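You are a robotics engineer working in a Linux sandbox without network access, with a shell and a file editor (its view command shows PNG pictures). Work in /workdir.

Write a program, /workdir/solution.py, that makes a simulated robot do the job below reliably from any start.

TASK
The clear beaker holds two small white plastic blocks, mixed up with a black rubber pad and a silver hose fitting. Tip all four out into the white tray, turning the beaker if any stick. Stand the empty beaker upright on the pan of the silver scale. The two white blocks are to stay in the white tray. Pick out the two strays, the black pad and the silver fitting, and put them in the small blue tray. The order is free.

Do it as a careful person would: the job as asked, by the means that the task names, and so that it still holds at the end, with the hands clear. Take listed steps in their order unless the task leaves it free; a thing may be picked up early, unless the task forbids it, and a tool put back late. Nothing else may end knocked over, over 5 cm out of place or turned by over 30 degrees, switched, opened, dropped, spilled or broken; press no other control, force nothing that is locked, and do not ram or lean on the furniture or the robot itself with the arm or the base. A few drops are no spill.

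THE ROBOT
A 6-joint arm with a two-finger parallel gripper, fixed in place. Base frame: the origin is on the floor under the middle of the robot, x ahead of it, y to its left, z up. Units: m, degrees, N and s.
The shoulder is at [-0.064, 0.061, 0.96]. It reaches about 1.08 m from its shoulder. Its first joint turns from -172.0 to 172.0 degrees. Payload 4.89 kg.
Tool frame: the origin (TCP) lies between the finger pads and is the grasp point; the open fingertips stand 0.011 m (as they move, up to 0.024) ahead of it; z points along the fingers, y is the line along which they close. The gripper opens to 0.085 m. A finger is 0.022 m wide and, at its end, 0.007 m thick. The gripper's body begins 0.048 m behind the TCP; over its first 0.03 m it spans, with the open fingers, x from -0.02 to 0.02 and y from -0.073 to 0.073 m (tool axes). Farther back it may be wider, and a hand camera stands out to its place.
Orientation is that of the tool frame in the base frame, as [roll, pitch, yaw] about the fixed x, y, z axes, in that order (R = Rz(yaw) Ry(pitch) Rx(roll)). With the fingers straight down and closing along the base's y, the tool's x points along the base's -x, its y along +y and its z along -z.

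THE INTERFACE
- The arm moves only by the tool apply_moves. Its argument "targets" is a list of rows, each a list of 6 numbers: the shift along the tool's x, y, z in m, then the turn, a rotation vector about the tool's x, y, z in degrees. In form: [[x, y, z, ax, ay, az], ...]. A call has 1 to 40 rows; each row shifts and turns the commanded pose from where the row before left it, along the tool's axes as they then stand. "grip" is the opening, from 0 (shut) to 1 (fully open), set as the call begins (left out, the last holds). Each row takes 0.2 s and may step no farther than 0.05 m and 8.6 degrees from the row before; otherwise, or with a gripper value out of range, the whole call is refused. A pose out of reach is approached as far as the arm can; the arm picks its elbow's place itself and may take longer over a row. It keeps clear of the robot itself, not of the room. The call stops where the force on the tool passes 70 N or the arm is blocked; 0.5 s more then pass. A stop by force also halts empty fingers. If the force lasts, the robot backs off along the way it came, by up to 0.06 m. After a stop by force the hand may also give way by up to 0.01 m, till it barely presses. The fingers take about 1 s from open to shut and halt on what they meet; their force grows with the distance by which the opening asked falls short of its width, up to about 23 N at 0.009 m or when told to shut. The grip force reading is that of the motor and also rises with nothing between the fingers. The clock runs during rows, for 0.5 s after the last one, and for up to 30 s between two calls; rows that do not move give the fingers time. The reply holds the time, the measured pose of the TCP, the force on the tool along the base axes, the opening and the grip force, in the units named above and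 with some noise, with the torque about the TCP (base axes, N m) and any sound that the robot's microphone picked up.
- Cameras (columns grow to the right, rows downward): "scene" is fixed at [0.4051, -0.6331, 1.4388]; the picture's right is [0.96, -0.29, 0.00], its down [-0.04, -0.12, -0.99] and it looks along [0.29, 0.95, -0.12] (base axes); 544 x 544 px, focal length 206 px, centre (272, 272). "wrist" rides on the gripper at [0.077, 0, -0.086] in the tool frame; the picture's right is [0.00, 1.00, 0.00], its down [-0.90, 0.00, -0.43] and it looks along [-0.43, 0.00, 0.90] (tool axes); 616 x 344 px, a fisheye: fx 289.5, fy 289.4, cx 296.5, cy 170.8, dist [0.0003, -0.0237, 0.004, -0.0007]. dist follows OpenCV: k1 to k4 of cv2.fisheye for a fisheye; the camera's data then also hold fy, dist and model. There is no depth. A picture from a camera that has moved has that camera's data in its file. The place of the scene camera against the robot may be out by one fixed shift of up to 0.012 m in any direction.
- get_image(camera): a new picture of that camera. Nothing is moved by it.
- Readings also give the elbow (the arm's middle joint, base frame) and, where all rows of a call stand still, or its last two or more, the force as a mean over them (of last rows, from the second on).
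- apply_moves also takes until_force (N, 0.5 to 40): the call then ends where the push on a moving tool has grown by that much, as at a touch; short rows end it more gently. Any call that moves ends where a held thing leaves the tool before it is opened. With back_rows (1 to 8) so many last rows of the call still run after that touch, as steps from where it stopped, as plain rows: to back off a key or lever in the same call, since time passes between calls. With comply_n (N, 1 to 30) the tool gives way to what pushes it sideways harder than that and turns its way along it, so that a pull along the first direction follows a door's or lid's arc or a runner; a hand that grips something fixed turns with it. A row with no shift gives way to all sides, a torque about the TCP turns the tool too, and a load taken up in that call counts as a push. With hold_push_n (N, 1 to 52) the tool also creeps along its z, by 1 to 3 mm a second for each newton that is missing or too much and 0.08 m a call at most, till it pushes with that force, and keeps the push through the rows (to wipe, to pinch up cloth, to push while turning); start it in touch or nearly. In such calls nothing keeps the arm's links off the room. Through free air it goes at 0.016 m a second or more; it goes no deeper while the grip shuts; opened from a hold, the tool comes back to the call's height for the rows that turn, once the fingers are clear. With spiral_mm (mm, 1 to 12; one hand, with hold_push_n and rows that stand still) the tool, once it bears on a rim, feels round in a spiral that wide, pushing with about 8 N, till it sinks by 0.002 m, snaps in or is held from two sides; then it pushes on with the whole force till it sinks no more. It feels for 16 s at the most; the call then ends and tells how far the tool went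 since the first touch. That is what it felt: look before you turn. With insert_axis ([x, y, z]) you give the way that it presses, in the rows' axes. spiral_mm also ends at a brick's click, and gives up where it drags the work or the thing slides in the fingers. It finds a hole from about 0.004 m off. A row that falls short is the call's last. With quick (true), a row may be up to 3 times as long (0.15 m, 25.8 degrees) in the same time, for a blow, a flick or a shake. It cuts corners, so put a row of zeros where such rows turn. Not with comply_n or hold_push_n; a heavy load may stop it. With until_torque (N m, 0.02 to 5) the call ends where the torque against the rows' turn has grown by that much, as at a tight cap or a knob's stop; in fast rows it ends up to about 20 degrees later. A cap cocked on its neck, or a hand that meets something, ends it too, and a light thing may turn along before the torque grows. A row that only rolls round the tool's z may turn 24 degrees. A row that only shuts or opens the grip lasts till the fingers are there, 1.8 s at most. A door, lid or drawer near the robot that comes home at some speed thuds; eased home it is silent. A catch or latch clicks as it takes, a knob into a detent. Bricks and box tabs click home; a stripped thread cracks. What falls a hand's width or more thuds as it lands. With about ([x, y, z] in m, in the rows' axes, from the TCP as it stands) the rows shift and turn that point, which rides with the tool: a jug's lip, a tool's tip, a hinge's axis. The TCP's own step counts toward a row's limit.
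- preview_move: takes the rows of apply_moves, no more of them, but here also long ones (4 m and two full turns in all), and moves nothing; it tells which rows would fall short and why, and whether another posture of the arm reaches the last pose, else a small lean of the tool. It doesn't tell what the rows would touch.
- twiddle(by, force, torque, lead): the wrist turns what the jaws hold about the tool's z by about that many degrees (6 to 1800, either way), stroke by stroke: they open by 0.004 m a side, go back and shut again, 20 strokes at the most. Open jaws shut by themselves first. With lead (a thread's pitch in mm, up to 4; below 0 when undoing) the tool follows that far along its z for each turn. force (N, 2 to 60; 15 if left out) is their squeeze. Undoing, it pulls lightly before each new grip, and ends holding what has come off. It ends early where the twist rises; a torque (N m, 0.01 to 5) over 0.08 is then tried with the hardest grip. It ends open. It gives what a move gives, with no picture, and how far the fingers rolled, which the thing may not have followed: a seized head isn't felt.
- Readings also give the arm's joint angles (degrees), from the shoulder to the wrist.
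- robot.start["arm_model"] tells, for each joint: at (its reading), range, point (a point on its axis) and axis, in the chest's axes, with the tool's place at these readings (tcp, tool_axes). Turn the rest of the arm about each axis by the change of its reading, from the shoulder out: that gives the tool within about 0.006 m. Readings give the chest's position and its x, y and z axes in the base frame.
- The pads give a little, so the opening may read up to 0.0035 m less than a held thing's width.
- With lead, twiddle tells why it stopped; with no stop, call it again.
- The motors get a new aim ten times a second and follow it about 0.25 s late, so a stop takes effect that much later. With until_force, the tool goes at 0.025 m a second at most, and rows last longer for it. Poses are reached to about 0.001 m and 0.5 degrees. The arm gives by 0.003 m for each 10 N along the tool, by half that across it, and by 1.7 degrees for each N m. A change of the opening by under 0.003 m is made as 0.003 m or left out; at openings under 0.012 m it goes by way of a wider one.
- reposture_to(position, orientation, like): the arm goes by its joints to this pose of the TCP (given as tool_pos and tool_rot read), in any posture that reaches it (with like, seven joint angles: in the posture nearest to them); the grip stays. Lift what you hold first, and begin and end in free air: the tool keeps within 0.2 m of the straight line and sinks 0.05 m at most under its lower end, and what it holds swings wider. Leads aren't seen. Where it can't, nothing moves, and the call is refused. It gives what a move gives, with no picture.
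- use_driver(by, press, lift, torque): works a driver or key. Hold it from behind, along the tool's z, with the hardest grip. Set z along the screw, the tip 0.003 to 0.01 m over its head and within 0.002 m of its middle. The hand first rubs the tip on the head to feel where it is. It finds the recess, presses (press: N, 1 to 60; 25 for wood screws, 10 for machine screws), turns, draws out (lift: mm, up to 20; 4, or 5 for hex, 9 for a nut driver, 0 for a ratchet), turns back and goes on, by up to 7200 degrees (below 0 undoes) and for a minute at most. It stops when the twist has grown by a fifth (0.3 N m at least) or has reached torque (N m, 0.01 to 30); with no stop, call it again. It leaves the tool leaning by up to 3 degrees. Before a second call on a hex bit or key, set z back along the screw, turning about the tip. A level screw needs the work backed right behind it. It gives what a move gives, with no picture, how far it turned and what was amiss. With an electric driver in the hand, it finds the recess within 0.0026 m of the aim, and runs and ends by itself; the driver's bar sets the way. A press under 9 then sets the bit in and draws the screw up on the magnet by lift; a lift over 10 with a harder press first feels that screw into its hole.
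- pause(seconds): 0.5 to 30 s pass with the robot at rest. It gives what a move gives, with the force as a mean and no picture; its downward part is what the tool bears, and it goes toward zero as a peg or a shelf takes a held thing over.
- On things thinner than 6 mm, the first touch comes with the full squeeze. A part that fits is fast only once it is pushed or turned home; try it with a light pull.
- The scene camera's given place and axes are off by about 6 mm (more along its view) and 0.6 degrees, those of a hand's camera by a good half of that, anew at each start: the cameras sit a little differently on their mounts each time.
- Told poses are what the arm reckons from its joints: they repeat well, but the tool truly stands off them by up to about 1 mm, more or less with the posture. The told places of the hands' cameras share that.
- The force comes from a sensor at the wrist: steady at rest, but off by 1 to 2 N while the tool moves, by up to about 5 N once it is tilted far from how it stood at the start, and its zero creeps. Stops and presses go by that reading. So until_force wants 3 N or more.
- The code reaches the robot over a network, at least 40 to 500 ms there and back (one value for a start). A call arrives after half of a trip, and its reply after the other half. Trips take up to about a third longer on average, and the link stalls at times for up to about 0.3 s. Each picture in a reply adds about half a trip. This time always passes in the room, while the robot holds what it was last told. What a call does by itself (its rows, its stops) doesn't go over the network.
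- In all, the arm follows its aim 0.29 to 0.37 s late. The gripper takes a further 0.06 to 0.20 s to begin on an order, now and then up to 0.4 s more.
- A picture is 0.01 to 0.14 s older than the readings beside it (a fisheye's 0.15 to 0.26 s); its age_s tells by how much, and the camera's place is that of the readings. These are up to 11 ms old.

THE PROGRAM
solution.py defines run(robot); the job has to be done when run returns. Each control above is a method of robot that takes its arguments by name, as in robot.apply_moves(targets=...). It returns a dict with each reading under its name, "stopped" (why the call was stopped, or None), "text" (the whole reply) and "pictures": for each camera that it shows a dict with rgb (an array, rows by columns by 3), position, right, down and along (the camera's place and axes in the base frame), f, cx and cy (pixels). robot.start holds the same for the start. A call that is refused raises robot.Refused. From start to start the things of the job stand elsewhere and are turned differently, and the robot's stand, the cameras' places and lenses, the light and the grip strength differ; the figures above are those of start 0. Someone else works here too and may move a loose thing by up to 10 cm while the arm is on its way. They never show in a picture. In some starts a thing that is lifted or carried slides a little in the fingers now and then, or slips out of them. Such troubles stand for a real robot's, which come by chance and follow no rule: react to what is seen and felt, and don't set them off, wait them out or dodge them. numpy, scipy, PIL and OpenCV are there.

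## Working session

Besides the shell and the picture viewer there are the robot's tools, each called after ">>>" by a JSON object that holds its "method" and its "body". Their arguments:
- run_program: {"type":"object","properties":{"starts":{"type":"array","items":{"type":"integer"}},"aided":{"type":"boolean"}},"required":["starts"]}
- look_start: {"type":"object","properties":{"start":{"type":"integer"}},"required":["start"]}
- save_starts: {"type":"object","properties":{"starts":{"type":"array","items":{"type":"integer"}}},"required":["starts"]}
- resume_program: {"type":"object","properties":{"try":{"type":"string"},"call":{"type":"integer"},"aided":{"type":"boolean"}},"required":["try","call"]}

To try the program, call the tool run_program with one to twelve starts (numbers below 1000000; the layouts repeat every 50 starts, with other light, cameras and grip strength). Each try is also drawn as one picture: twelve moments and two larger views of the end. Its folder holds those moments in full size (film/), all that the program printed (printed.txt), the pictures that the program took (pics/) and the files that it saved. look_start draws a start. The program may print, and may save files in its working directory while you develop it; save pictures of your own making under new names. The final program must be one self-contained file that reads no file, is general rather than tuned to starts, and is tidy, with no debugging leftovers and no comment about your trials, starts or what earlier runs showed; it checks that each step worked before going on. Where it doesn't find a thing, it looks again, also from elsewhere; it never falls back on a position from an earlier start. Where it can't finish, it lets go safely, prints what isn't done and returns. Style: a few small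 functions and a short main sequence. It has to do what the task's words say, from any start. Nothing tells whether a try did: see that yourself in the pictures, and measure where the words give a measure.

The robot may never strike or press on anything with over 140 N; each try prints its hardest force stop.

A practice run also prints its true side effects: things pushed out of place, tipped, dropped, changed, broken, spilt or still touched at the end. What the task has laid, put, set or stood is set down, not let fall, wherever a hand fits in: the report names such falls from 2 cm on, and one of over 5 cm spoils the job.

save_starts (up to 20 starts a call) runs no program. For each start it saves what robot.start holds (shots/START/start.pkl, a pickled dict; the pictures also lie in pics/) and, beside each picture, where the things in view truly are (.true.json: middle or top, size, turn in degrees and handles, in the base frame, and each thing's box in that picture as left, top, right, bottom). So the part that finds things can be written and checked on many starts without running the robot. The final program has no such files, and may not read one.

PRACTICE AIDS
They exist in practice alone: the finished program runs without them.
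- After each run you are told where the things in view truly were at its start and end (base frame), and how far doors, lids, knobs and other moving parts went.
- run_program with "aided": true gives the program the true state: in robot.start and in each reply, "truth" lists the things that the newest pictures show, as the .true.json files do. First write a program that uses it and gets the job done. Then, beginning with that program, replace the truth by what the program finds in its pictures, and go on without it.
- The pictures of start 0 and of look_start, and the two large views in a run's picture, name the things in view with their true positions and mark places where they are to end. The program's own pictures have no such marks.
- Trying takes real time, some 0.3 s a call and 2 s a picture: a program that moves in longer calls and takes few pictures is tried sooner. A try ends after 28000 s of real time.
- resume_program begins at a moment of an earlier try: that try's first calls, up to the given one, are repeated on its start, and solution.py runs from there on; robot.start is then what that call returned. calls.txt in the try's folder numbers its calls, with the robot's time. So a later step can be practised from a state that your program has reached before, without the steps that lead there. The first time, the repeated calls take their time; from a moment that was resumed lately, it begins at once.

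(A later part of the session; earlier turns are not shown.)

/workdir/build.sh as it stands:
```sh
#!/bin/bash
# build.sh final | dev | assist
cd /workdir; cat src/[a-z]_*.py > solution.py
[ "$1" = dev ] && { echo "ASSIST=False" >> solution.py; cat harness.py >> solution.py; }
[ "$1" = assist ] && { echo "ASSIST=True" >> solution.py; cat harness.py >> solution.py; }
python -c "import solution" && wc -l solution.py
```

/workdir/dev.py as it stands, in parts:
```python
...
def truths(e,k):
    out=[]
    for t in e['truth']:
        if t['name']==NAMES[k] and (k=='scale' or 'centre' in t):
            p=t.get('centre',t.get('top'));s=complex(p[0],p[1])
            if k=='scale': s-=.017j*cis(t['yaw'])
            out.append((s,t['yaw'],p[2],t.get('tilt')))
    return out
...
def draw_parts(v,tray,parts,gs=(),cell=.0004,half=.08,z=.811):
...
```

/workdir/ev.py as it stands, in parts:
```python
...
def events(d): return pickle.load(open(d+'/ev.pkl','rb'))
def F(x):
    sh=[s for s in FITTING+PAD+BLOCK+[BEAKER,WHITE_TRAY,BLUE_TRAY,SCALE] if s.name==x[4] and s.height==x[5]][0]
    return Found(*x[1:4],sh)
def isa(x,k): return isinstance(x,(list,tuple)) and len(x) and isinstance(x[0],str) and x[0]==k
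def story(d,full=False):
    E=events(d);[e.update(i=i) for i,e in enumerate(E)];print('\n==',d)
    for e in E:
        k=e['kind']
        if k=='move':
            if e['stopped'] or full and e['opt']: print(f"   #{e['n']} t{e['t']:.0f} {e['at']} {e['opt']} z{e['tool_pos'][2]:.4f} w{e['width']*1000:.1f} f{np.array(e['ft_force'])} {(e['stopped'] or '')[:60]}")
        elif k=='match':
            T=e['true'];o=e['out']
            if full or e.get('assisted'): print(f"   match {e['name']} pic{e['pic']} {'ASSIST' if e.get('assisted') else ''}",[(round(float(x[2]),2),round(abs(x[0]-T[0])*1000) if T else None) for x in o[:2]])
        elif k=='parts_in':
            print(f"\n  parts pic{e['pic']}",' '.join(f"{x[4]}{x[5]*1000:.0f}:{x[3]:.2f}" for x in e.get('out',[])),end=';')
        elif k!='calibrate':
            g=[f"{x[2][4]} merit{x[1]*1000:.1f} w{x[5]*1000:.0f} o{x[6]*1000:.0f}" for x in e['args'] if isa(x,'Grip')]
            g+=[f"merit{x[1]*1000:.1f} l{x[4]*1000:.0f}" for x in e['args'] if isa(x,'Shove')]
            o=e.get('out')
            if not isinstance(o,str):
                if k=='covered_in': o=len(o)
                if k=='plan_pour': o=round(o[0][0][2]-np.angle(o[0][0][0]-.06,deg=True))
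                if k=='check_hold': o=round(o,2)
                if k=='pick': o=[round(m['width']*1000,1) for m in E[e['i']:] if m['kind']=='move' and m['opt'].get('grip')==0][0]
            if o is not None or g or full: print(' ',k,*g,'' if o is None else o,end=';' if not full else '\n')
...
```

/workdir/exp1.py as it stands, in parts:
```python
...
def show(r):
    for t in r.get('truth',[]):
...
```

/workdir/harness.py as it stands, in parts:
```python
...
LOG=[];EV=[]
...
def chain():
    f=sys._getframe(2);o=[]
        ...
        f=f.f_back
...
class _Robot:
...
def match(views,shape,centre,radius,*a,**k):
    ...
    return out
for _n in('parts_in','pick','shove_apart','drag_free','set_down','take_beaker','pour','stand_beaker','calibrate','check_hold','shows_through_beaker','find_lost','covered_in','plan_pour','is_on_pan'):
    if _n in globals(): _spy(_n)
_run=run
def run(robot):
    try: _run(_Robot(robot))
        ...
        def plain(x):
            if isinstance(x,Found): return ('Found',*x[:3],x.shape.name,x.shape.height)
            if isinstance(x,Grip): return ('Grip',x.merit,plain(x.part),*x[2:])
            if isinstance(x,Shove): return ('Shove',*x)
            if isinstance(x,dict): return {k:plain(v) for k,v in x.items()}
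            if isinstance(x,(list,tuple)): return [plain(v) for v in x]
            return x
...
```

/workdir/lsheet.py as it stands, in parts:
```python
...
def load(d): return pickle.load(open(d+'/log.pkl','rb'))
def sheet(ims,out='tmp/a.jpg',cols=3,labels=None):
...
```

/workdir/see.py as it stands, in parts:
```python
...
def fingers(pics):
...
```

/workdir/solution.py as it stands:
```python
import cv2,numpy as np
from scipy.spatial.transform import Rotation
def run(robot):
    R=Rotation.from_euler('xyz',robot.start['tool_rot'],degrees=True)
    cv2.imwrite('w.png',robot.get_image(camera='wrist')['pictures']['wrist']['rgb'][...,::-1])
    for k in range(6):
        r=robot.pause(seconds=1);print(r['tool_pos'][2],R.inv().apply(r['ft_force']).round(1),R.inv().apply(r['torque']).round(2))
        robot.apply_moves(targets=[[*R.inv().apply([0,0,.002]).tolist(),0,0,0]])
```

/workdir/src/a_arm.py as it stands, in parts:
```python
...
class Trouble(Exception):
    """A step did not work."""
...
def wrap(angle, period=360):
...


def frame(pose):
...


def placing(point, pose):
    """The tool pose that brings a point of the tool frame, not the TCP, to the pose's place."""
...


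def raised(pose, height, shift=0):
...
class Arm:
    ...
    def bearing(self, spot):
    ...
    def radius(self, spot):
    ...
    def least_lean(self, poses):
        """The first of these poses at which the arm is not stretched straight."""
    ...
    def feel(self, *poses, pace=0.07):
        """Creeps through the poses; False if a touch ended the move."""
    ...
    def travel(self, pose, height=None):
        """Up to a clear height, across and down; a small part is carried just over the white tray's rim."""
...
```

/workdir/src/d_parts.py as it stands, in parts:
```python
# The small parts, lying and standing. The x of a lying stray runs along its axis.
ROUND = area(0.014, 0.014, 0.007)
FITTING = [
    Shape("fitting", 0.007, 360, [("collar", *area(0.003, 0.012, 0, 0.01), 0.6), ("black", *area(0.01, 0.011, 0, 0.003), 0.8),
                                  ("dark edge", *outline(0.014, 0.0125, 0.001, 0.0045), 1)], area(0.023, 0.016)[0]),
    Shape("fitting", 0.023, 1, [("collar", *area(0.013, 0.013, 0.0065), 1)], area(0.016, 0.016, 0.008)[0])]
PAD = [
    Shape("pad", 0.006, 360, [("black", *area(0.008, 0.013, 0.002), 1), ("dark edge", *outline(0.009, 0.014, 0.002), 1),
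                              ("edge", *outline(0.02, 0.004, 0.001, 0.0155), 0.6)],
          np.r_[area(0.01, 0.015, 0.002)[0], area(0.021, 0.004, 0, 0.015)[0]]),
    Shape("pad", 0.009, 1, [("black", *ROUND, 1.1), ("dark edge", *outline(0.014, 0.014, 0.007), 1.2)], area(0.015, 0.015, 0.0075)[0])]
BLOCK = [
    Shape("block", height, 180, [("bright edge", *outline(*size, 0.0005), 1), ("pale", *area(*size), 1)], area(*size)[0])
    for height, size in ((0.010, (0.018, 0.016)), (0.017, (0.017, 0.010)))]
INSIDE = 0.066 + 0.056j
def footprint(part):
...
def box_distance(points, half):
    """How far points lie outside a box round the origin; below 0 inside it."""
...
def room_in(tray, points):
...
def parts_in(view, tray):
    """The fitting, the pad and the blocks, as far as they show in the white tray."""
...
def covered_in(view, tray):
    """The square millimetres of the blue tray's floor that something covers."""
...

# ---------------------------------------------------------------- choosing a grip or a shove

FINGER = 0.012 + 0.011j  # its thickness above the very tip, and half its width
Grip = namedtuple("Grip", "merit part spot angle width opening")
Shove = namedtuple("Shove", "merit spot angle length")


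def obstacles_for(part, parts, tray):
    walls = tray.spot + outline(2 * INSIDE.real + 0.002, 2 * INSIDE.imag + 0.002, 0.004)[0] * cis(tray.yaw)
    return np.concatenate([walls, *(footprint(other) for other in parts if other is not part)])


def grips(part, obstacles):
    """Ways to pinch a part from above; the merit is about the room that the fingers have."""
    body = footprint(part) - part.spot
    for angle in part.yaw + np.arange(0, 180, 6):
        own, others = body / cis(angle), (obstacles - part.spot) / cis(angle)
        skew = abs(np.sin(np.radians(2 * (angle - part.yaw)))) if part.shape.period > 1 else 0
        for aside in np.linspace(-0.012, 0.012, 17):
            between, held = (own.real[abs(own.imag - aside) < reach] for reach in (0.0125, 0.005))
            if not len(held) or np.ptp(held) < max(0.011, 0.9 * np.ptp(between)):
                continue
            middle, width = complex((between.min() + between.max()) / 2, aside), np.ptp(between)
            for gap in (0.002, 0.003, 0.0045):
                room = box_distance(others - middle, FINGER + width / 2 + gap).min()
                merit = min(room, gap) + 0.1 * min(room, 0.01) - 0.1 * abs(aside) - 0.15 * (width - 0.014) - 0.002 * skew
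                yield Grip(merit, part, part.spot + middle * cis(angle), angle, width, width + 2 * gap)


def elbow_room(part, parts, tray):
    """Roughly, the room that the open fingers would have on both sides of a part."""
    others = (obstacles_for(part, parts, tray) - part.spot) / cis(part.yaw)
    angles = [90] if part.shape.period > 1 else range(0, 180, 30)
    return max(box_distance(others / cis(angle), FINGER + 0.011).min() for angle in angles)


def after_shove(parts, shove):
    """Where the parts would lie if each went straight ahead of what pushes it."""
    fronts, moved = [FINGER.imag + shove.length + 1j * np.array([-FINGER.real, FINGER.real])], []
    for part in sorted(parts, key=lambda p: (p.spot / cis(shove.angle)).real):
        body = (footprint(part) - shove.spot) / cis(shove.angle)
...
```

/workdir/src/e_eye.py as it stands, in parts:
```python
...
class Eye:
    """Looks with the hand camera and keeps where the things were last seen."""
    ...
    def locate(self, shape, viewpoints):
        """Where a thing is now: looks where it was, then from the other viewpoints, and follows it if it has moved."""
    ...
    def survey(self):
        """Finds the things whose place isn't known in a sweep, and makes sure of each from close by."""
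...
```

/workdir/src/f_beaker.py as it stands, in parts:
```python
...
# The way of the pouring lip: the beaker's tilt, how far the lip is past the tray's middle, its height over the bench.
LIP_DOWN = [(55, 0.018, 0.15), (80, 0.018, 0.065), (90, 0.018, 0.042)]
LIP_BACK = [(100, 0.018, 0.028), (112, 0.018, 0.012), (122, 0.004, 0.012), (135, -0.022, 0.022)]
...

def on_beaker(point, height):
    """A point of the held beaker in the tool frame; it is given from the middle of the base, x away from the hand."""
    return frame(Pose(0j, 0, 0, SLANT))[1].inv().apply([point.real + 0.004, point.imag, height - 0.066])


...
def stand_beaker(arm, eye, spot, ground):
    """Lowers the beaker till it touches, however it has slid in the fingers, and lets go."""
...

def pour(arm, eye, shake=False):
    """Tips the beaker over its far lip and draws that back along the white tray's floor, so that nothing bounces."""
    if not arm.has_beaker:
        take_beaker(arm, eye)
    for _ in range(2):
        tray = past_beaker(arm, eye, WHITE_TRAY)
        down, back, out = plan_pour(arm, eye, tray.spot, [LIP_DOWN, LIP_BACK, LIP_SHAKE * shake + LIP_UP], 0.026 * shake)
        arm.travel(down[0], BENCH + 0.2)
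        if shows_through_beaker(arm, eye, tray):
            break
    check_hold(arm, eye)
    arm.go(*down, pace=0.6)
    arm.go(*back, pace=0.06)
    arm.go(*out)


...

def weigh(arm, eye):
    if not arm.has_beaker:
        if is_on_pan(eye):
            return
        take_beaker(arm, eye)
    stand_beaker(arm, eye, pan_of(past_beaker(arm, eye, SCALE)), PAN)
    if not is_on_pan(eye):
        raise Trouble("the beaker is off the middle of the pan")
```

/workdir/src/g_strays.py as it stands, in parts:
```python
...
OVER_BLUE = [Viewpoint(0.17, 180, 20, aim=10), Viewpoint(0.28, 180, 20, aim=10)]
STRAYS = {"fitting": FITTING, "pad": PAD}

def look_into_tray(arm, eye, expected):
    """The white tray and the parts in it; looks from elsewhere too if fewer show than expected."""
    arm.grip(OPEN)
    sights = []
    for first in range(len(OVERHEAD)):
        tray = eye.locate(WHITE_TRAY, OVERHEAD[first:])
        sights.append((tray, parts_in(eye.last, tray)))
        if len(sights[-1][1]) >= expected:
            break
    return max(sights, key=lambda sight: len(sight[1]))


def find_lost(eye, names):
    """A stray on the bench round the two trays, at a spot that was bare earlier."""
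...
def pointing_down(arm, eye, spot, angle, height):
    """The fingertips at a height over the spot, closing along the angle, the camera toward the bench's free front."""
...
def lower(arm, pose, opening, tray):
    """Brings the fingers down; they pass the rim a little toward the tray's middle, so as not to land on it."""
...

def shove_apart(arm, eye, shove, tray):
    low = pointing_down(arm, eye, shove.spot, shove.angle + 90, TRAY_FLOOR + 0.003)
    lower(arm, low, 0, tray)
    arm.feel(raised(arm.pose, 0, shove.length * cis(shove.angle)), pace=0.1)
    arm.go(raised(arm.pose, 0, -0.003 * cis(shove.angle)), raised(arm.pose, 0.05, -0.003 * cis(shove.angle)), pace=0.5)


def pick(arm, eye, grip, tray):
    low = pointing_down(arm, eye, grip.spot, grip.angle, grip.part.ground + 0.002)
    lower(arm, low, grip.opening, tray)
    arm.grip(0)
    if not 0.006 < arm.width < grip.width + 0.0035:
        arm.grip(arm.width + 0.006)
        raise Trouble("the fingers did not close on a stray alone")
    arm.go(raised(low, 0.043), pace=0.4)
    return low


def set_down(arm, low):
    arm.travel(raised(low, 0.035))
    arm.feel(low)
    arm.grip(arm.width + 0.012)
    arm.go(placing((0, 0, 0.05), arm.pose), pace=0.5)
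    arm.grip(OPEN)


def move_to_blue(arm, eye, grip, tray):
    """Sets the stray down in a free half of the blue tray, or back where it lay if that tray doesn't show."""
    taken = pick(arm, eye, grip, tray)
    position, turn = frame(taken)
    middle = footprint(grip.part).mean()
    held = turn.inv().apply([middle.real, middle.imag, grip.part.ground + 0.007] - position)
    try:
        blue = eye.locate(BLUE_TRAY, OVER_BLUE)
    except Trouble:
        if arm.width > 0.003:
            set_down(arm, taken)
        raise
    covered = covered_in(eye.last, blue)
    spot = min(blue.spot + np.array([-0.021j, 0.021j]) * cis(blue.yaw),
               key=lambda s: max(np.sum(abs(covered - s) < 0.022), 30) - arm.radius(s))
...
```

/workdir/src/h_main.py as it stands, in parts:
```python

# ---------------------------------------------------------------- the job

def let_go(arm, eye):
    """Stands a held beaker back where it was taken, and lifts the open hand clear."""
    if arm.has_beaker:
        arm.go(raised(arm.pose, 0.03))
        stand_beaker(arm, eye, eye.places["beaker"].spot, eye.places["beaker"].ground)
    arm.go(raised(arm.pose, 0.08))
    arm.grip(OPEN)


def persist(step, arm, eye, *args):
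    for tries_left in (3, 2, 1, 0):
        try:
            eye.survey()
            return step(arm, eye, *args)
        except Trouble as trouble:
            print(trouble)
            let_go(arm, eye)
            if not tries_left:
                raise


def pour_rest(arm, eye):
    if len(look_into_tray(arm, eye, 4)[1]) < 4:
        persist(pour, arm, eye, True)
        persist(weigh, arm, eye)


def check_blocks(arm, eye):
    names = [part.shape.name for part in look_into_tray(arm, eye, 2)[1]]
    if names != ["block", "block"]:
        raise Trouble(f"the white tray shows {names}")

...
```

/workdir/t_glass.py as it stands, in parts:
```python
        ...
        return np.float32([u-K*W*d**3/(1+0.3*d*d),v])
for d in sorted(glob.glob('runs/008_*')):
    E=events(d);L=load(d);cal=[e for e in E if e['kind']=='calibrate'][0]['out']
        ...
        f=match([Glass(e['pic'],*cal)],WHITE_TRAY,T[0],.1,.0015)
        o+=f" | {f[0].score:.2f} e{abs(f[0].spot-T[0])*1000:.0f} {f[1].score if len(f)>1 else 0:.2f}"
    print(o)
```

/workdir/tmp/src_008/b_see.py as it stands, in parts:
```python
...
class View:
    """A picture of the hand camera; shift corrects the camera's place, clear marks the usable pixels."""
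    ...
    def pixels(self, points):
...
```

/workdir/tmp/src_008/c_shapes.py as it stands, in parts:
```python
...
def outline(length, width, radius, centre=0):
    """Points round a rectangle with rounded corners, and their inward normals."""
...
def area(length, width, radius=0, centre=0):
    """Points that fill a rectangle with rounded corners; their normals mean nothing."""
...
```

```bash
cd /workdir && cat lsheet.py && cat > t_hex.py <<'E'
from ev import *
d='runs/010_start11';E=events(d);L=load(d);cal=[e for e in E if e['kind']=='calibrate'][0]['out']
ims=[]
for e in [e for e in E if e['kind']=='parts_in'][:3]:
    tray=F([x for x in e['args'] if isa(x,'Found')][0]);t=truths(L[e['pic']],'fitting');print(t)
    v=View(L[e['pic']]['pic'],*cal);u,w=v.pixels(np.array([t[0][0].real,t[0][0].imag,.815]));u,w=int(u),int(w)
    ims.append(cv2.resize(L[e['pic']]['pic']['rgb'][max(w-50,0):w+50,u-50:u+50],(400,400),interpolation=cv2.INTER_CUBIC))
sheet(ims,'tmp/a.jpg',3)
E
python t_hex.py
```

```text
import sys,pickle,glob,cv2,numpy as np
def load(d): return pickle.load(open(d+'/log.pkl','rb'))
def sheet(ims,out='tmp/a.jpg',cols=3,labels=None):
    h=max(i.shape[0] for i in ims);w=max(i.shape[1] for i in ims)
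    W=np.zeros((h*((len(ims)+cols-1)//cols),w*cols,3),np.uint8)
    for k,im in enumerate(ims):
        if im.ndim==2: im=np.dstack([im]*3)
        im=np.ascontiguousarray(im.clip(0,255).astype(np.uint8))
        if labels: cv2.putText(im,str(labels[k]),(2,12),0,.45,(255,255,0),1)
        W[h*(k//cols):h*(k//cols)+im.shape[0],w*(k%cols):w*(k%cols)+im.shape[1]]=im
    cv2.imwrite(out,W[...,::-1],[cv2.IMWRITE_JPEG_QUALITY,90])
def pick(d,tag,n=0): return [e for e in load(d) if e['tag']==tag][n]
[((0.772-0.082j), -7.0, 0.815, 180)]
[((0.772-0.082j), -7.0, 0.815, 180)]
[((0.772-0.082j), -7.0, 0.815, 180)]
```

View /workdir/tmp/a.jpg

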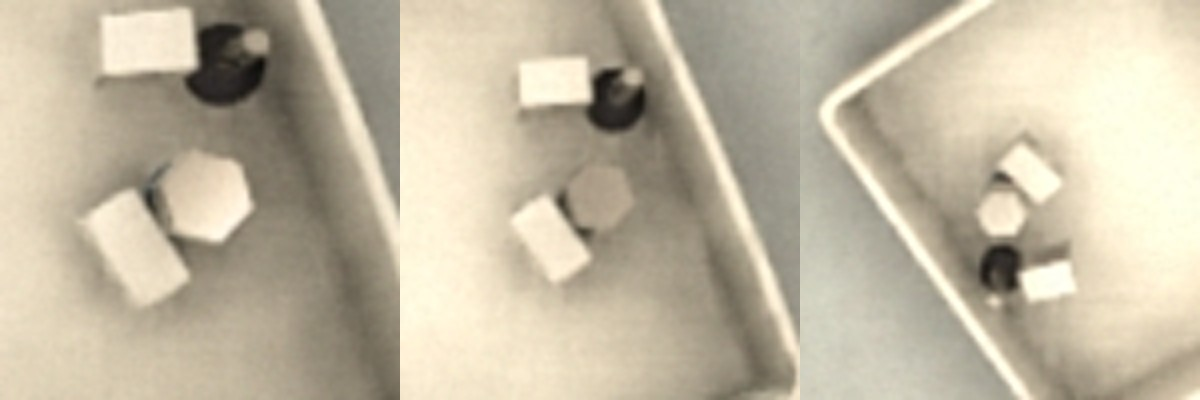

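```bash
cd /workdir && cat > t_hex.py <<'E'
from ev import *
SIDES=cis(np.arange(0,360,60)).repeat(8)
HEX=Shape("fitting",0.023,60,[("edge",SIDES*(0.007+1j*np.tile(np.linspace(-.0035,.0035,8),6)),SIDES,1),("pale",*area(.012,.012,.006),1)],area(0.016, 0.016, 0.008)[0])
for d in sorted(glob.glob('runs/008_*')+glob.glob('runs/010_*')):
    E=events(d);L=load(d);cal=[e for e in E if e['kind']=='calibrate'][0]['out'];o=[]
    for e in [e for e in E if e['kind']=='parts_in'][:8]:
        tray=F([x for x in e['args'] if isa(x,'Found')][0]);t=truths(L[e['pic']],'fitting')
        v=View(L[e['pic']]['pic'],*cal)
        f=match([v],HEX,tray.spot,.085,.0006,TRAY_FLOOR,lambda s:room_in(tray,s)>.002)
        o.append(f"{f[0].score:.2f}"+('*' if t and t[0][3]==180 and abs(t[0][0]-f[0].spot)<.004 else ''))
    print(d,*o)
E
python t_hex.py
```

```text
runs/008_start1 0.65 0.63 0.64 0.53 0.67 0.57 0.60 0.57
runs/008_start13 0.58 0.57 0.61 0.63 0.62 0.63 0.61 0.60
runs/008_start16 0.48 0.47 0.45
runs/008_start22
runs/008_start24 0.58 0.55 0.55
runs/008_start30 0.60 0.60 0.58
runs/008_start36 0.56 0.52 0.47 0.46
runs/008_start5 0.52 0.48 0.51 0.52 0.60 0.56 0.56 0.58
runs/008_start7 0.62 0.65 0.59 0.65 0.67 0.64 0.69 0.64
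runs/008_start9 0.57 0.56 0.50
runs/010_start10 0.55 0.59 0.59 0.60 0.60 0.61 0.61 0.59
runs/010_start11 0.89* 0.69* 0.87* 0.85* 0.65* 0.86* 0.90* 0.72*
runs/010_start12 0.59 0.56 0.64 0.55
runs/010_start13 0.54 0.57 0.49 0.58 0.51 0.55 0.61 0.59
runs/010_start14 0.70 0.65 0.68 0.55 0.67 0.61 0.63 0.63
runs/010_start22 0.65 0.58 0.60 0.57 0.61 0.59 0.62 0.63
runs/010_start6 0.66 0.60 0.63 0.58 0.62 0.63 0.65 0.62
runs/010_start8 0.54 0.54 0.51 0.55 0.58 0.52 0.52 0.60
```

```bash
cd /workdir && python - <<'E'
s=open('t_hex.py').read()
a=s.index('SIDES=');b=s.index('for d in')
s=s[:a]+'''FLAT=0.007+1j*np.linspace(-.003,.003,7)
HEX=Shape("fitting",0.023,60,[*(("edge",np.r_[FLAT,-FLAT]*cis(a),np.full(14,cis(a)),1) for a in(0,60,120)),("pale",*area(.012,.012,.006),1)],area(0.016, 0.016, 0.008)[0])
'''+s[b:]
open('t_hex.py','w').write(s)
E
python t_hex.py
```

```text
runs/008_start1 0.26 0.26 0.27 0.16 0.27 0.15 0.20 0.17
runs/008_start13 0.18 0.16 0.21 0.27 0.25 0.22 0.26 0.20
runs/008_start16 0.11 0.10 0.07
runs/008_start22
runs/008_start24 0.19 0.15 0.15
runs/008_start30 0.19 0.19 0.19
runs/008_start36 0.19 0.16 0.08 0.10
runs/008_start5 0.15 0.11 0.12 0.14 0.21 0.18 0.18 0.19
runs/008_start7 0.23 0.27 0.19 0.26 0.30 0.27 0.34 0.25
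runs/008_start9 0.19 0.19 0.13
runs/010_start10 0.16 0.17 0.17 0.21 0.18 0.22 0.20 0.17
runs/010_start11 0.80* 0.40* 0.74* 0.75* 0.28 0.73* 0.85* 0.44*
runs/010_start12 0.20 0.16 0.26 0.14
runs/010_start13 0.15 0.16 0.12 0.19 0.17 0.20 0.25 0.23
runs/010_start14 0.34 0.28 0.31 0.16 0.32 0.24 0.24 0.24
runs/010_start22 0.32 0.20 0.26 0.20 0.26 0.21 0.23 0.26
runs/010_start6 0.27 0.19 0.28 0.17 0.22 0.26 0.26 0.23
runs/010_start8 0.14 0.16 0.11 0.16 0.17 0.12 0.14 0.23
```

```bash
cd /workdir && cp -r src tmp/src_010 && python - <<'E'
import re
def sub(f,a,b,n=1):
    s=open(f).read();assert s.count(a)>=1,(f,a);open(f,'w').write(s.replace(a,b) if n==0 else s.replace(a,b,n))
# pour table
s=open('src/f_beaker.py').read()
a=s.index('LIP_DOWN =');b=s.index('\n\ndef on_beaker')
s=s[:a]+'''LIP_DOWN = [(55, -0.016, 0.15), (80, -0.016, 0.082), (90, -0.016, 0.064), (100, -0.016, 0.047)]
LIP_BACK = [(112, -0.018, 0.026), (125, -0.024, 0.019), (135, -0.028, 0.032)]
LIP_SHAKE = [(150, -0.02, 0.05), (140, -0.02, 0.045)] * 3
LIP_UP = [(135, -0.026, 0.055), (105, -0.016, 0.085), (80, -0.016, 0.11), (55, -0.016, 0.16)]
'''+s[b:]
open('src/f_beaker.py','w').write(s)
sub('src/f_beaker.py','''def pour(arm, eye, shake=False):''','''@persistent
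def pour(arm, eye, shake=False):''')
sub('src/f_beaker.py','''def weigh(arm, eye):''','''@persistent
def weigh(arm, eye):''')
sub('src/f_beaker.py','0.026 * shake','0.015 * shake')
sub('src/f_beaker.py','arm.go(*down, pace=0.6)','arm.go(*down, pace=0.4)')
# shapes
sub('src/d_parts.py','''ROUND = area(0.014, 0.014, 0.007)
''','''ROUND, FLAT = area(0.014, 0.014, 0.007), 0.007 + 1j * np.linspace(-0.003, 0.003, 7)
HEXAGON = [("edge", np.r_[FLAT, -FLAT] * cis(angle), np.full(14, cis(angle)), 1.15) for angle in (0, 60, 120)]
''')
sub('src/d_parts.py','''area(0.016, 0.016, 0.008)[0])]
''','''area(0.016, 0.016, 0.008)[0]),
    Shape("fitting", 0.023, 1, [*HEXAGON, ("pale", *ROUND, 0.9)], area(0.016, 0.016, 0.008)[0])]
''')
E
grep -n "period" src/*.py
```

```text
src/a_arm.py:31:def wrap(angle, period=360):
src/a_arm.py:32:    return (angle + period / 2) % period - period / 2
src/c_shapes.py:72:# A shape lies at a height over its ground, looks the same again after a turn by its period, and shows
src/c_shapes.py:74:Shape = namedtuple("Shape", "name height period cues body", defaults=[None])
src/c_shapes.py:142:    for yaw in np.arange(0, shape.period, np.clip(0.4 / size, 3, 12)):
src/d_parts.py:75:        skew = abs(np.sin(np.radians(2 * (angle - part.yaw)))) if part.shape.period > 1 else 0
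src/d_parts.py:90:    angles = [90] if part.shape.period > 1 else range(0, 180, 30)
```

```bash
cd /workdir && python - <<'E'
def sub(f,a,b,n=1):
    s=open(f).read();assert s.count(a)>=1,(f,a);open(f,'w').write(s.replace(a,b) if n==0 else s.replace(a,b,n))
sub('src/d_parts.py','Shape("fitting", 0.023, 1, [*HEXAGON','Shape("fitting", 0.023, 60, [*HEXAGON')
s=open('src/d_parts.py').read()
a=s.index('# ---------------------------------------------------------------- choosing')
s=s[:a]+'''# ---------------------------------------------------------------- choosing a grip or a shove

FINGER = 0.012 + 0.011j  # its thickness above the very tip, and half its width
STEM = Shape("pad", 0.03, 1, [], area(0.004, 0.004, 0.002)[0])
Grip = namedtuple("Grip", "merit spot angle width opening height part")
Shove = namedtuple("Shove", "merit spot angle length")


def obstacles_for(part, parts, tray):
    walls = tray.spot + outline(2 * INSIDE.real + 0.002, 2 * INSIDE.imag + 0.002, 0.004)[0] * cis(tray.yaw)
    return np.concatenate([walls, *(footprint(other) for other in parts if other is not part)])


def grips(part, obstacles, height):
    """Ways to pinch a part with the fingertips at this height; the merit is about the room that they have."""
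    body = footprint(part) - part.spot
    for angle in part.yaw + np.arange(0, 180, 6):
        own, others = body / cis(angle), (obstacles - part.spot) / cis(angle)
        skew = abs(np.sin(np.radians(2 * (angle - part.yaw)))) if part.shape.period >= 180 else 0
        for aside in np.linspace(-0.024, 0.024, 33):
            between, held = (own.real[abs(own.imag - aside) < reach] for reach in (0.0125, 0.005))
            if not len(held) or np.ptp(held) < 0.9 * np.ptp(between):
                continue
            middle, width = complex((between.min() + between.max()) / 2, aside), np.ptp(between)
            flaws = 0.1 * abs(aside) + 0.15 * (width - 0.014) + 0.002 * skew + 0.12 * (height - 0.002)
            for gap in (0.002, 0.003, 0.0045):
                room = box_distance(others - middle, FINGER + width / 2 + gap).min()
                yield Grip(min(room, gap) + 0.1 * min(room, 0.01) - flaws, part.spot + middle * cis(angle), angle,
                           width, width + 2 * gap, height, part)


def best_grip(part, parts, tray):
    """A standing pad can also be taken by its stem, over the flat parts beside it."""
    choices = list(grips(part, obstacles_for(part, parts, tray), 0.002))
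    if part.shape is PAD[1]:
        tall = [other for other in parts if other.shape.height > 0.015]
        choices += grips(part._replace(shape=STEM), obstacles_for(part, tall, tray), 0.018)
    return max(choices, key=lambda grip: grip.merit)


def free_spot(grip, parts, tray):
    """Where the fingers can set a part down, as far as may be from the other parts."""
    walls, others = obstacles_for(None, [], tray), np.array([part.spot for part in parts if part is not grip.part])
    spots = [spot for spot in tray.spot + area(0.1, 0.08)[0] * cis(tray.yaw)
             if box_distance((walls - spot) / cis(grip.angle), FINGER + grip.width / 2 + 0.006).min() > 0.005]
    return max(spots, key=lambda spot: abs(others - spot).min())


def elbow_room(part, parts, tray):
    """Roughly, the room that the open fingers would have on both sides of a part."""
    others = (obstacles_for(part, parts, tray) - part.spot) / cis(part.yaw)
    angles = [90] if part.shape.period >= 180 else range(0, 180, 30)
    return min(max(box_distance(others / cis(angle), FINGER + 0.011).min() for angle in angles), 0.006)


def after_shove(parts, spot, angle, length):
    """Where the parts would lie if each went straight ahead of what pushes it."""
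    fronts, moved = [FINGER.imag + length + 1j * np.array([-FINGER.real, FINGER.real])], []
    for part in sorted(parts, key=lambda p: (p.spot / cis(angle)).real):
        body = (footprint(part) - spot) / cis(angle)
        way = max([0] + [front.real.max() - body.real.min() for front in fronts if body.real.max() > 0
                         and min(front.imag.max() - body.imag.min(), body.imag.max() - front.imag.min()) > 0.001])
        fronts += [body + way] if way else []
        moved.append(part._replace(spot=part.spot + way * cis(angle)) if way else part)
    return moved


def shoves(parts, tray, names):
    """Ways to push parts with the shut fingertips; the merit is the room that the strays gain by it."""
    def room(layout):
        rooms = [elbow_room(part, layout, tray) for part in layout if part.shape.name in names]
        return max(rooms) + 0.3 * min(rooms)
    now = room(parts)
    for part, angle, aside in product(parts, range(0, 360, 15), (-0.014, -0.007, 0, 0.007, 0.014)):
        back = ((footprint(part) - part.spot) / cis(angle)).real.min()
        spot = part.spot + complex(back - FINGER.imag - 0.003, aside) * cis(angle)
        if box_distance((obstacles_for(None, parts, tray) - spot) / cis(angle + 90), FINGER).min() < 0.002:
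            continue
        for length in (0.02, 0.035):
            moved = after_shove(parts, spot, angle, length)
            path = [spot + length * cis(angle) + FINGER.real * cis(angle + corner) * 2 ** 0.5 for corner in (-45, 45)]
            inside = room_in(tray, np.concatenate([path, [spot], *(footprint(p) for p in moved if p not in parts)])).min()
            if inside > 0.002:
                merit = room(moved) - now + 0.1 * min(inside - 0.025, 0) - 0.1 * abs(aside) - 0.03 * length
                yield Shove(merit, spot, angle, length)
'''
open('src/d_parts.py','w').write(s)

open('src/e_eye.py','a').write('''

def let_go(arm, eye):
    """Stands a held beaker back where it was taken, and lifts the open hand clear."""
    if arm.has_beaker:
        arm.go(raised(arm.pose, 0.03))
        stand_beaker(arm, eye, eye.places["beaker"].spot, eye.places["beaker"].ground)
    arm.go(raised(arm.pose, 0.08))
    arm.grip(OPEN)


def persistent(step):
    """After a trouble the hand lets go, what went out of sight is found anew, and the step starts over."""
    def attempts(arm, eye, *args):
        for tries_left in (3, 2, 1, 0):
            try:
                eye.survey()
                return step(arm, eye, *args)
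            except Trouble:
                let_go(arm, eye)
                if not tries_left:
                    raise
    return attempts
''')

s=open('src/g_strays.py').read()
s=s.replace('def look_into_tray','@persistent\ndef look_into_tray')
a=s.index('def shove_apart')
s=s[:a]+'''def shove_apart(arm, eye, shove, tray):
    low = pointing_down(arm, eye, shove.spot, shove.angle + 90, TRAY_FLOOR + 0.003)
    lower(arm, low, 0, tray)
    arm.feel(raised(arm.pose, 0, shove.length * cis(shove.angle)), pace=0.1)
    arm.go(raised(arm.pose, 0, -0.003 * cis(shove.angle)), raised(arm.pose, 0.05, -0.003 * cis(shove.angle)), pace=0.5)


def pick(arm, eye, grip, tray):
    low = pointing_down(arm, eye, grip.spot, grip.angle, grip.part.ground + grip.height)
    lower(arm, low, grip.opening, tray)
    arm.grip(0)
    if not grip.width - 0.008 < arm.width < grip.width + 0.0035:
        arm.grip(arm.width + 0.006)
        raise Trouble("the fingers did not close on one part alone")
    arm.go(raised(low, 0.043), pace=0.4)
    return low


def set_down(arm, low):
    arm.travel(raised(low, 0.035))
    arm.feel(low)
    arm.grip(arm.width + 0.012)
    arm.go(placing((0, 0, 0.05), arm.pose), pace=0.5)
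    arm.grip(OPEN)


def move_aside(arm, eye, grip, tray, spot):
    set_down(arm, raised(pick(arm, eye, grip, tray), 0, spot - grip.spot))


def move_to_blue(arm, eye, grip, tray):
    """Sets the stray down in a free half of the blue tray, or back where it lay if that tray doesn't show."""
    taken = pick(arm, eye, grip, tray)
    position, turn = frame(taken)
    middle = footprint(grip.part).mean()
    held = turn.inv().apply([middle.real, middle.imag, grip.part.ground + 0.007] - position)
    try:
        blue = eye.locate(BLUE_TRAY, OVER_BLUE)
    except Trouble:
        set_down(arm, taken)
        raise
    covered = covered_in(eye.last, blue)
    spot = min(blue.spot + np.array([-0.021j, 0.021j]) * cis(blue.yaw),
               key=lambda s: max(np.sum(abs(covered - s) < 0.022), 30) - arm.radius(s))
    set_down(arm, arm.least_lean(placing(held, Pose(spot, TRAY_FLOOR + 0.008 + 0.00012 * lean, arm.bearing(spot) + 10, lean, 180))
                                 for lean in range(20, 56, 5)))


def moves(strays, parts, tray):
    """What may be done next, the most promising first: take a stray, else make room for the fingers."""
    direct = sorted((best_grip(stray, parts, tray) for stray in strays), key=lambda grip: -grip.merit)
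    yield from ((move_to_blue, grip, tray) for grip in direct if grip.merit > 0.001)
    for block in parts:
        if block not in strays and min(abs(block.spot - stray.spot) for stray in strays) < 0.04:
            grip = best_grip(block, parts, tray)
            if grip.merit > 0.0005:
                yield move_aside, grip, tray, free_spot(grip, parts, tray)
    pushes = sorted(shoves(parts, tray, [stray.shape.name for stray in strays]), key=lambda shove: -shove.merit)
    yield from ((shove_apart, shove, tray) for shove in pushes if shove.merit > 0)
    yield from ((move_to_blue, grip, tray) for grip in direct)


@persistent
def covered_area(arm, eye):
    blue = eye.locate(BLUE_TRAY, OVER_BLUE)
    return len(covered_in(eye.last, blue))


def sort_strays(arm, eye):
    """A stray counts as moved once more of the blue tray's floor is covered than before."""
    left, covered, failed = list(STRAYS), 0, []
    for _ in range(8):
        tray, parts = look_into_tray(arm, eye, 2 + len(left))
        strays = [part for part in parts if part.shape.name in left] or [find_lost(eye, left)]
        for action, move, *args in moves(strays, parts, tray):
            if all(abs(move.spot - other.spot) > 0.003 or abs(wrap(move.angle - other.angle, 180)) > 12 for other in failed):
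                break
        else:
            break
        try:
            action(arm, eye, move, *args)
        except Trouble:
            failed.append(move)
            let_go(arm, eye)
        if action is move_to_blue and (now := covered_area(arm, eye)) > covered + 60:
            left.remove(move.part.shape.name)
            covered = now
        if not left:
            return
    raise Trouble(f"the {' and the '.join(left)} could not be moved")
'''
open('src/g_strays.py','w').write(s)
open('src/h_main.py','w').write('''

# ---------------------------------------------------------------- the job

def pour_rest(arm, eye):
    if len(look_into_tray(arm, eye, 4)[1]) < 4:
        pour(arm, eye, True)
        weigh(arm, eye)


def check_blocks(arm, eye):
    names = [part.shape.name for part in look_into_tray(arm, eye, 2)[1]]
    if names != ["block", "block"]:
        raise Trouble(f"the white tray shows {names}")


def run(robot):
    arm = Arm(robot)
    eye = Eye(arm)
    steps = [("tip the beaker out", pour),
             ("stand it on the scale", weigh),
             ("get all four parts into the white tray", pour_rest),
             ("move the strays to the blue tray", sort_strays),
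             ("leave just the two blocks in the white tray", check_blocks),
             ("leave the beaker on the pan", weigh)]
    try:
        while steps:
            steps[0][1](arm, eye)
            steps.pop(0)
        arm.go(raised(arm.pose, 0.1))
    except (Trouble, robot.Refused) as trouble:
        print(f"Stopped, because {trouble}. Not done:", "; ".join(name for name, _ in steps))
''')
sub('harness.py',"return ('Grip',x.merit,plain(x.part),*x[2:])","return ('Grip',*x[:-1],plain(x.part))")
sub('harness.py',"'shove_apart','drag_free'","'shove_apart','move_aside','drag_free'")
sub('harness.py',"_run=run\n","""_let_go=let_go
def let_go(arm,eye):
    t=sys.exc_info()[1];print('trouble:',str(t)[:90]);EV.append(dict(kind='trouble',at=chain(),pic=len(LOG)-1,args=[],out=str(t)))
    _let_go(arm,eye)
_run=run
""")
sub('ev.py','f"{x[2][4]} merit{x[1]*1000:.1f} w{x[5]*1000:.0f} o{x[6]*1000:.0f}"','f"{x[7][4]} merit{x[1]*1000:.1f} w{x[4]*1000:.0f} o{x[5]*1000:.0f}"')
sub('ev.py',"if s.name==x[4]","if s.name==x[4]")
sub('ev.py',"FITTING+PAD+BLOCK+[","FITTING+PAD+BLOCK+[STEM,")
E
cat > t_plan2.py <<'E'
from ev import *
ims=[];lab=[]
for d in sorted(glob.glob('runs/008_*')+glob.glob('runs/010_*')):
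    E=events(d);L=load(d);cal=[e for e in E if e['kind']=='calibrate'][0]['out']
    for e in [e for e in E if e['kind']=='parts_in'][:1]:
        tray=F([x for x in e['args'] if isa(x,'Found')][0]);v=View(L[e['pic']]['pic'],*cal)
        t=time.time();parts=parts_in(v,tray);t1=time.time()
        m=next(moves([p for p in parts if p.shape.name!='block'],parts,tray))
        ims.append(draw_parts(v,tray,parts,[m[1]],cell=.0005));lab.append(f"{d[5:]} {m[0].__name__}");print(d,len(parts),round(t1-t,1),round(time.time()-t1,1),m[0].__name__,round(m[1].merit*1000,1))
sheet(ims,'tmp/a.jpg',5,lab)
E
python t_plan2.py
```

```text
runs/008_start1 4 2.8 0.1 move_to_blue 4.4
runs/008_start13 4 2.9 0.1 move_aside 6.1
runs/008_start16 4 2.9 0.1 move_to_blue 5.2
runs/008_start24 4 2.8 0.1 move_to_blue 5.5
runs/008_start30 4 2.8 0.1 move_to_blue 5.2
runs/008_start36 4 2.8 0.1 move_to_blue 5.3
runs/008_start5 4 2.8 0.1 move_to_blue 3.0
runs/008_start7 4 2.9 0.1 move_to_blue 4.4
runs/008_start9 4 3.0 0.1 move_to_blue 5.3
runs/010_start10 4 2.9 0.1 move_to_blue 5.4
runs/010_start11 4 2.8 0.2 move_aside 3.3
runs/010_start12 4 2.9 0.1 move_to_blue 5.5
runs/010_start13 4 2.7 0.1 move_aside 4.7
runs/010_start14 4 2.8 0.1 move_to_blue 5.3
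runs/010_start22 4 2.8 0.2 move_to_blue -0.7
runs/010_start6 4 2.8 0.2 move_aside 1.2
runs/010_start8 4 3.0 0.1 move_to_blue 5.2
```

View /workdir/tmp/a.jpg

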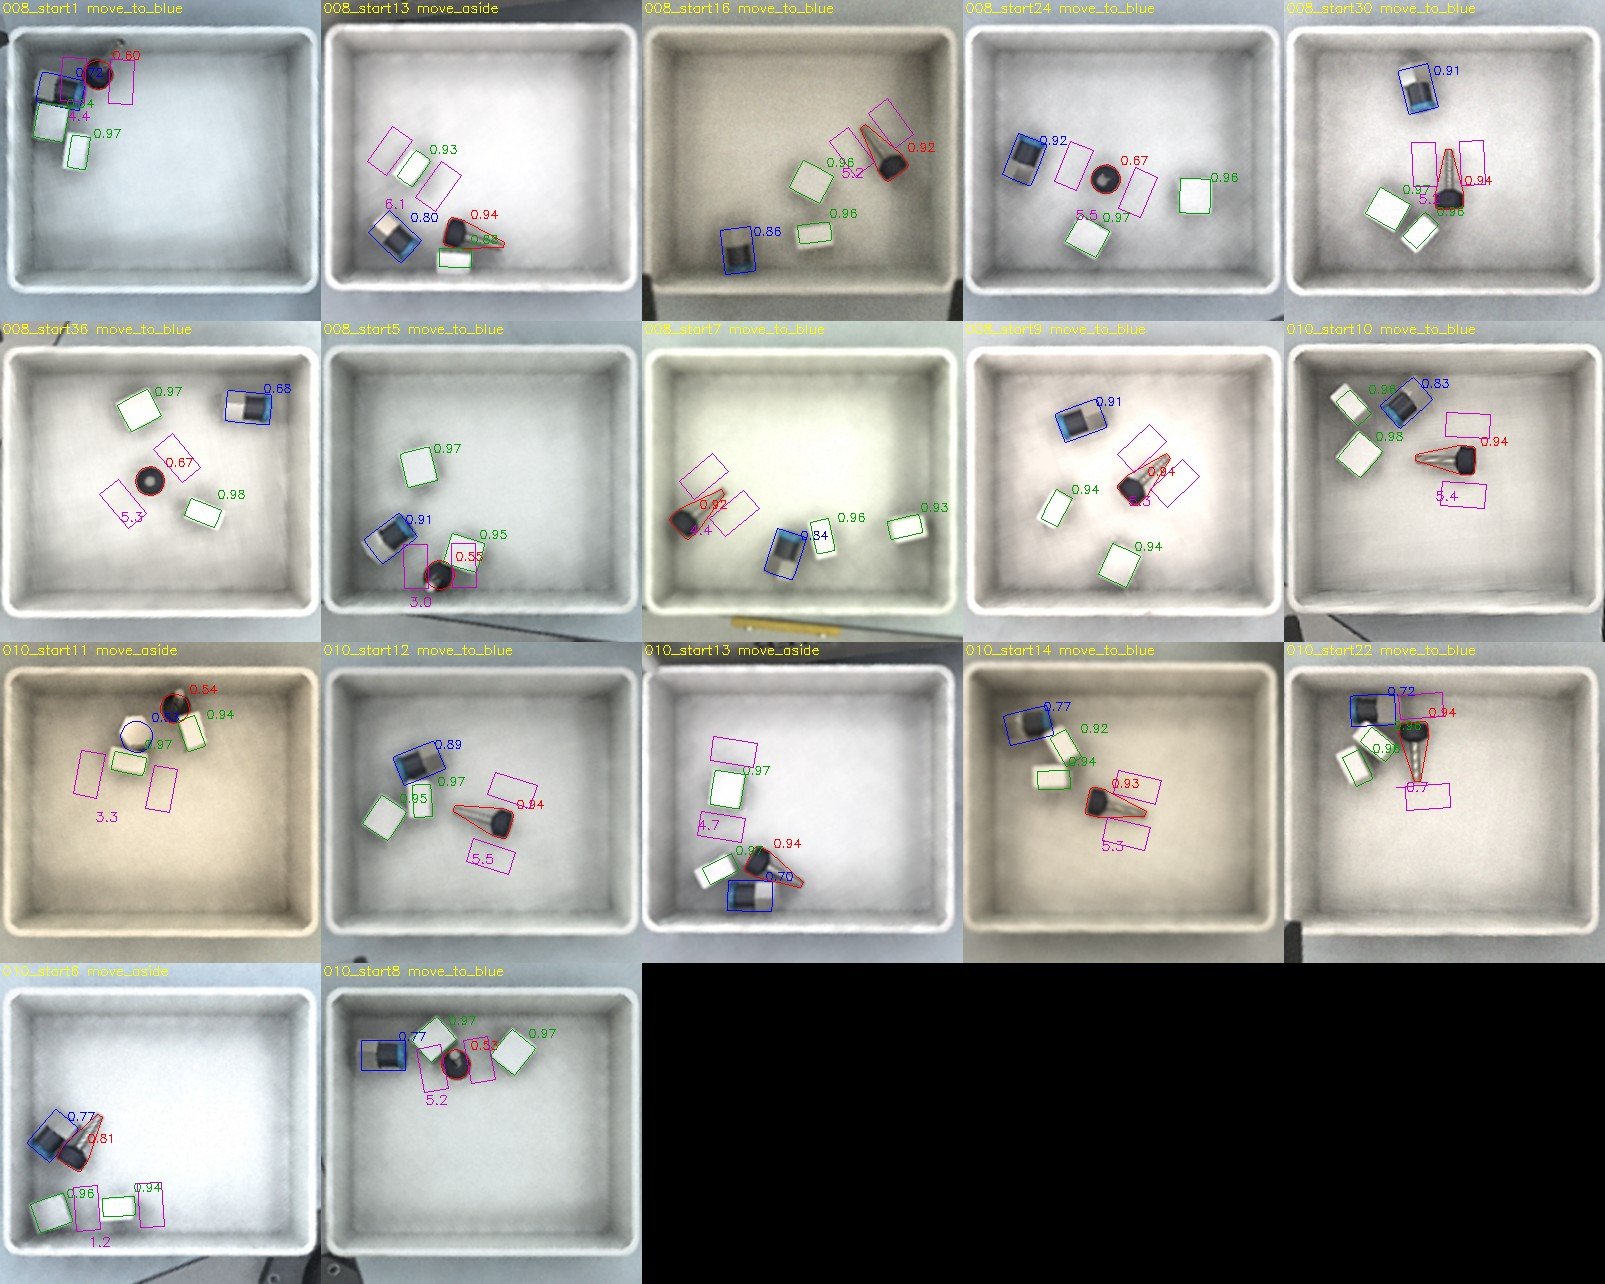

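```bash
cd /workdir && ./build.sh dev
```

```text
972 solution.py
```

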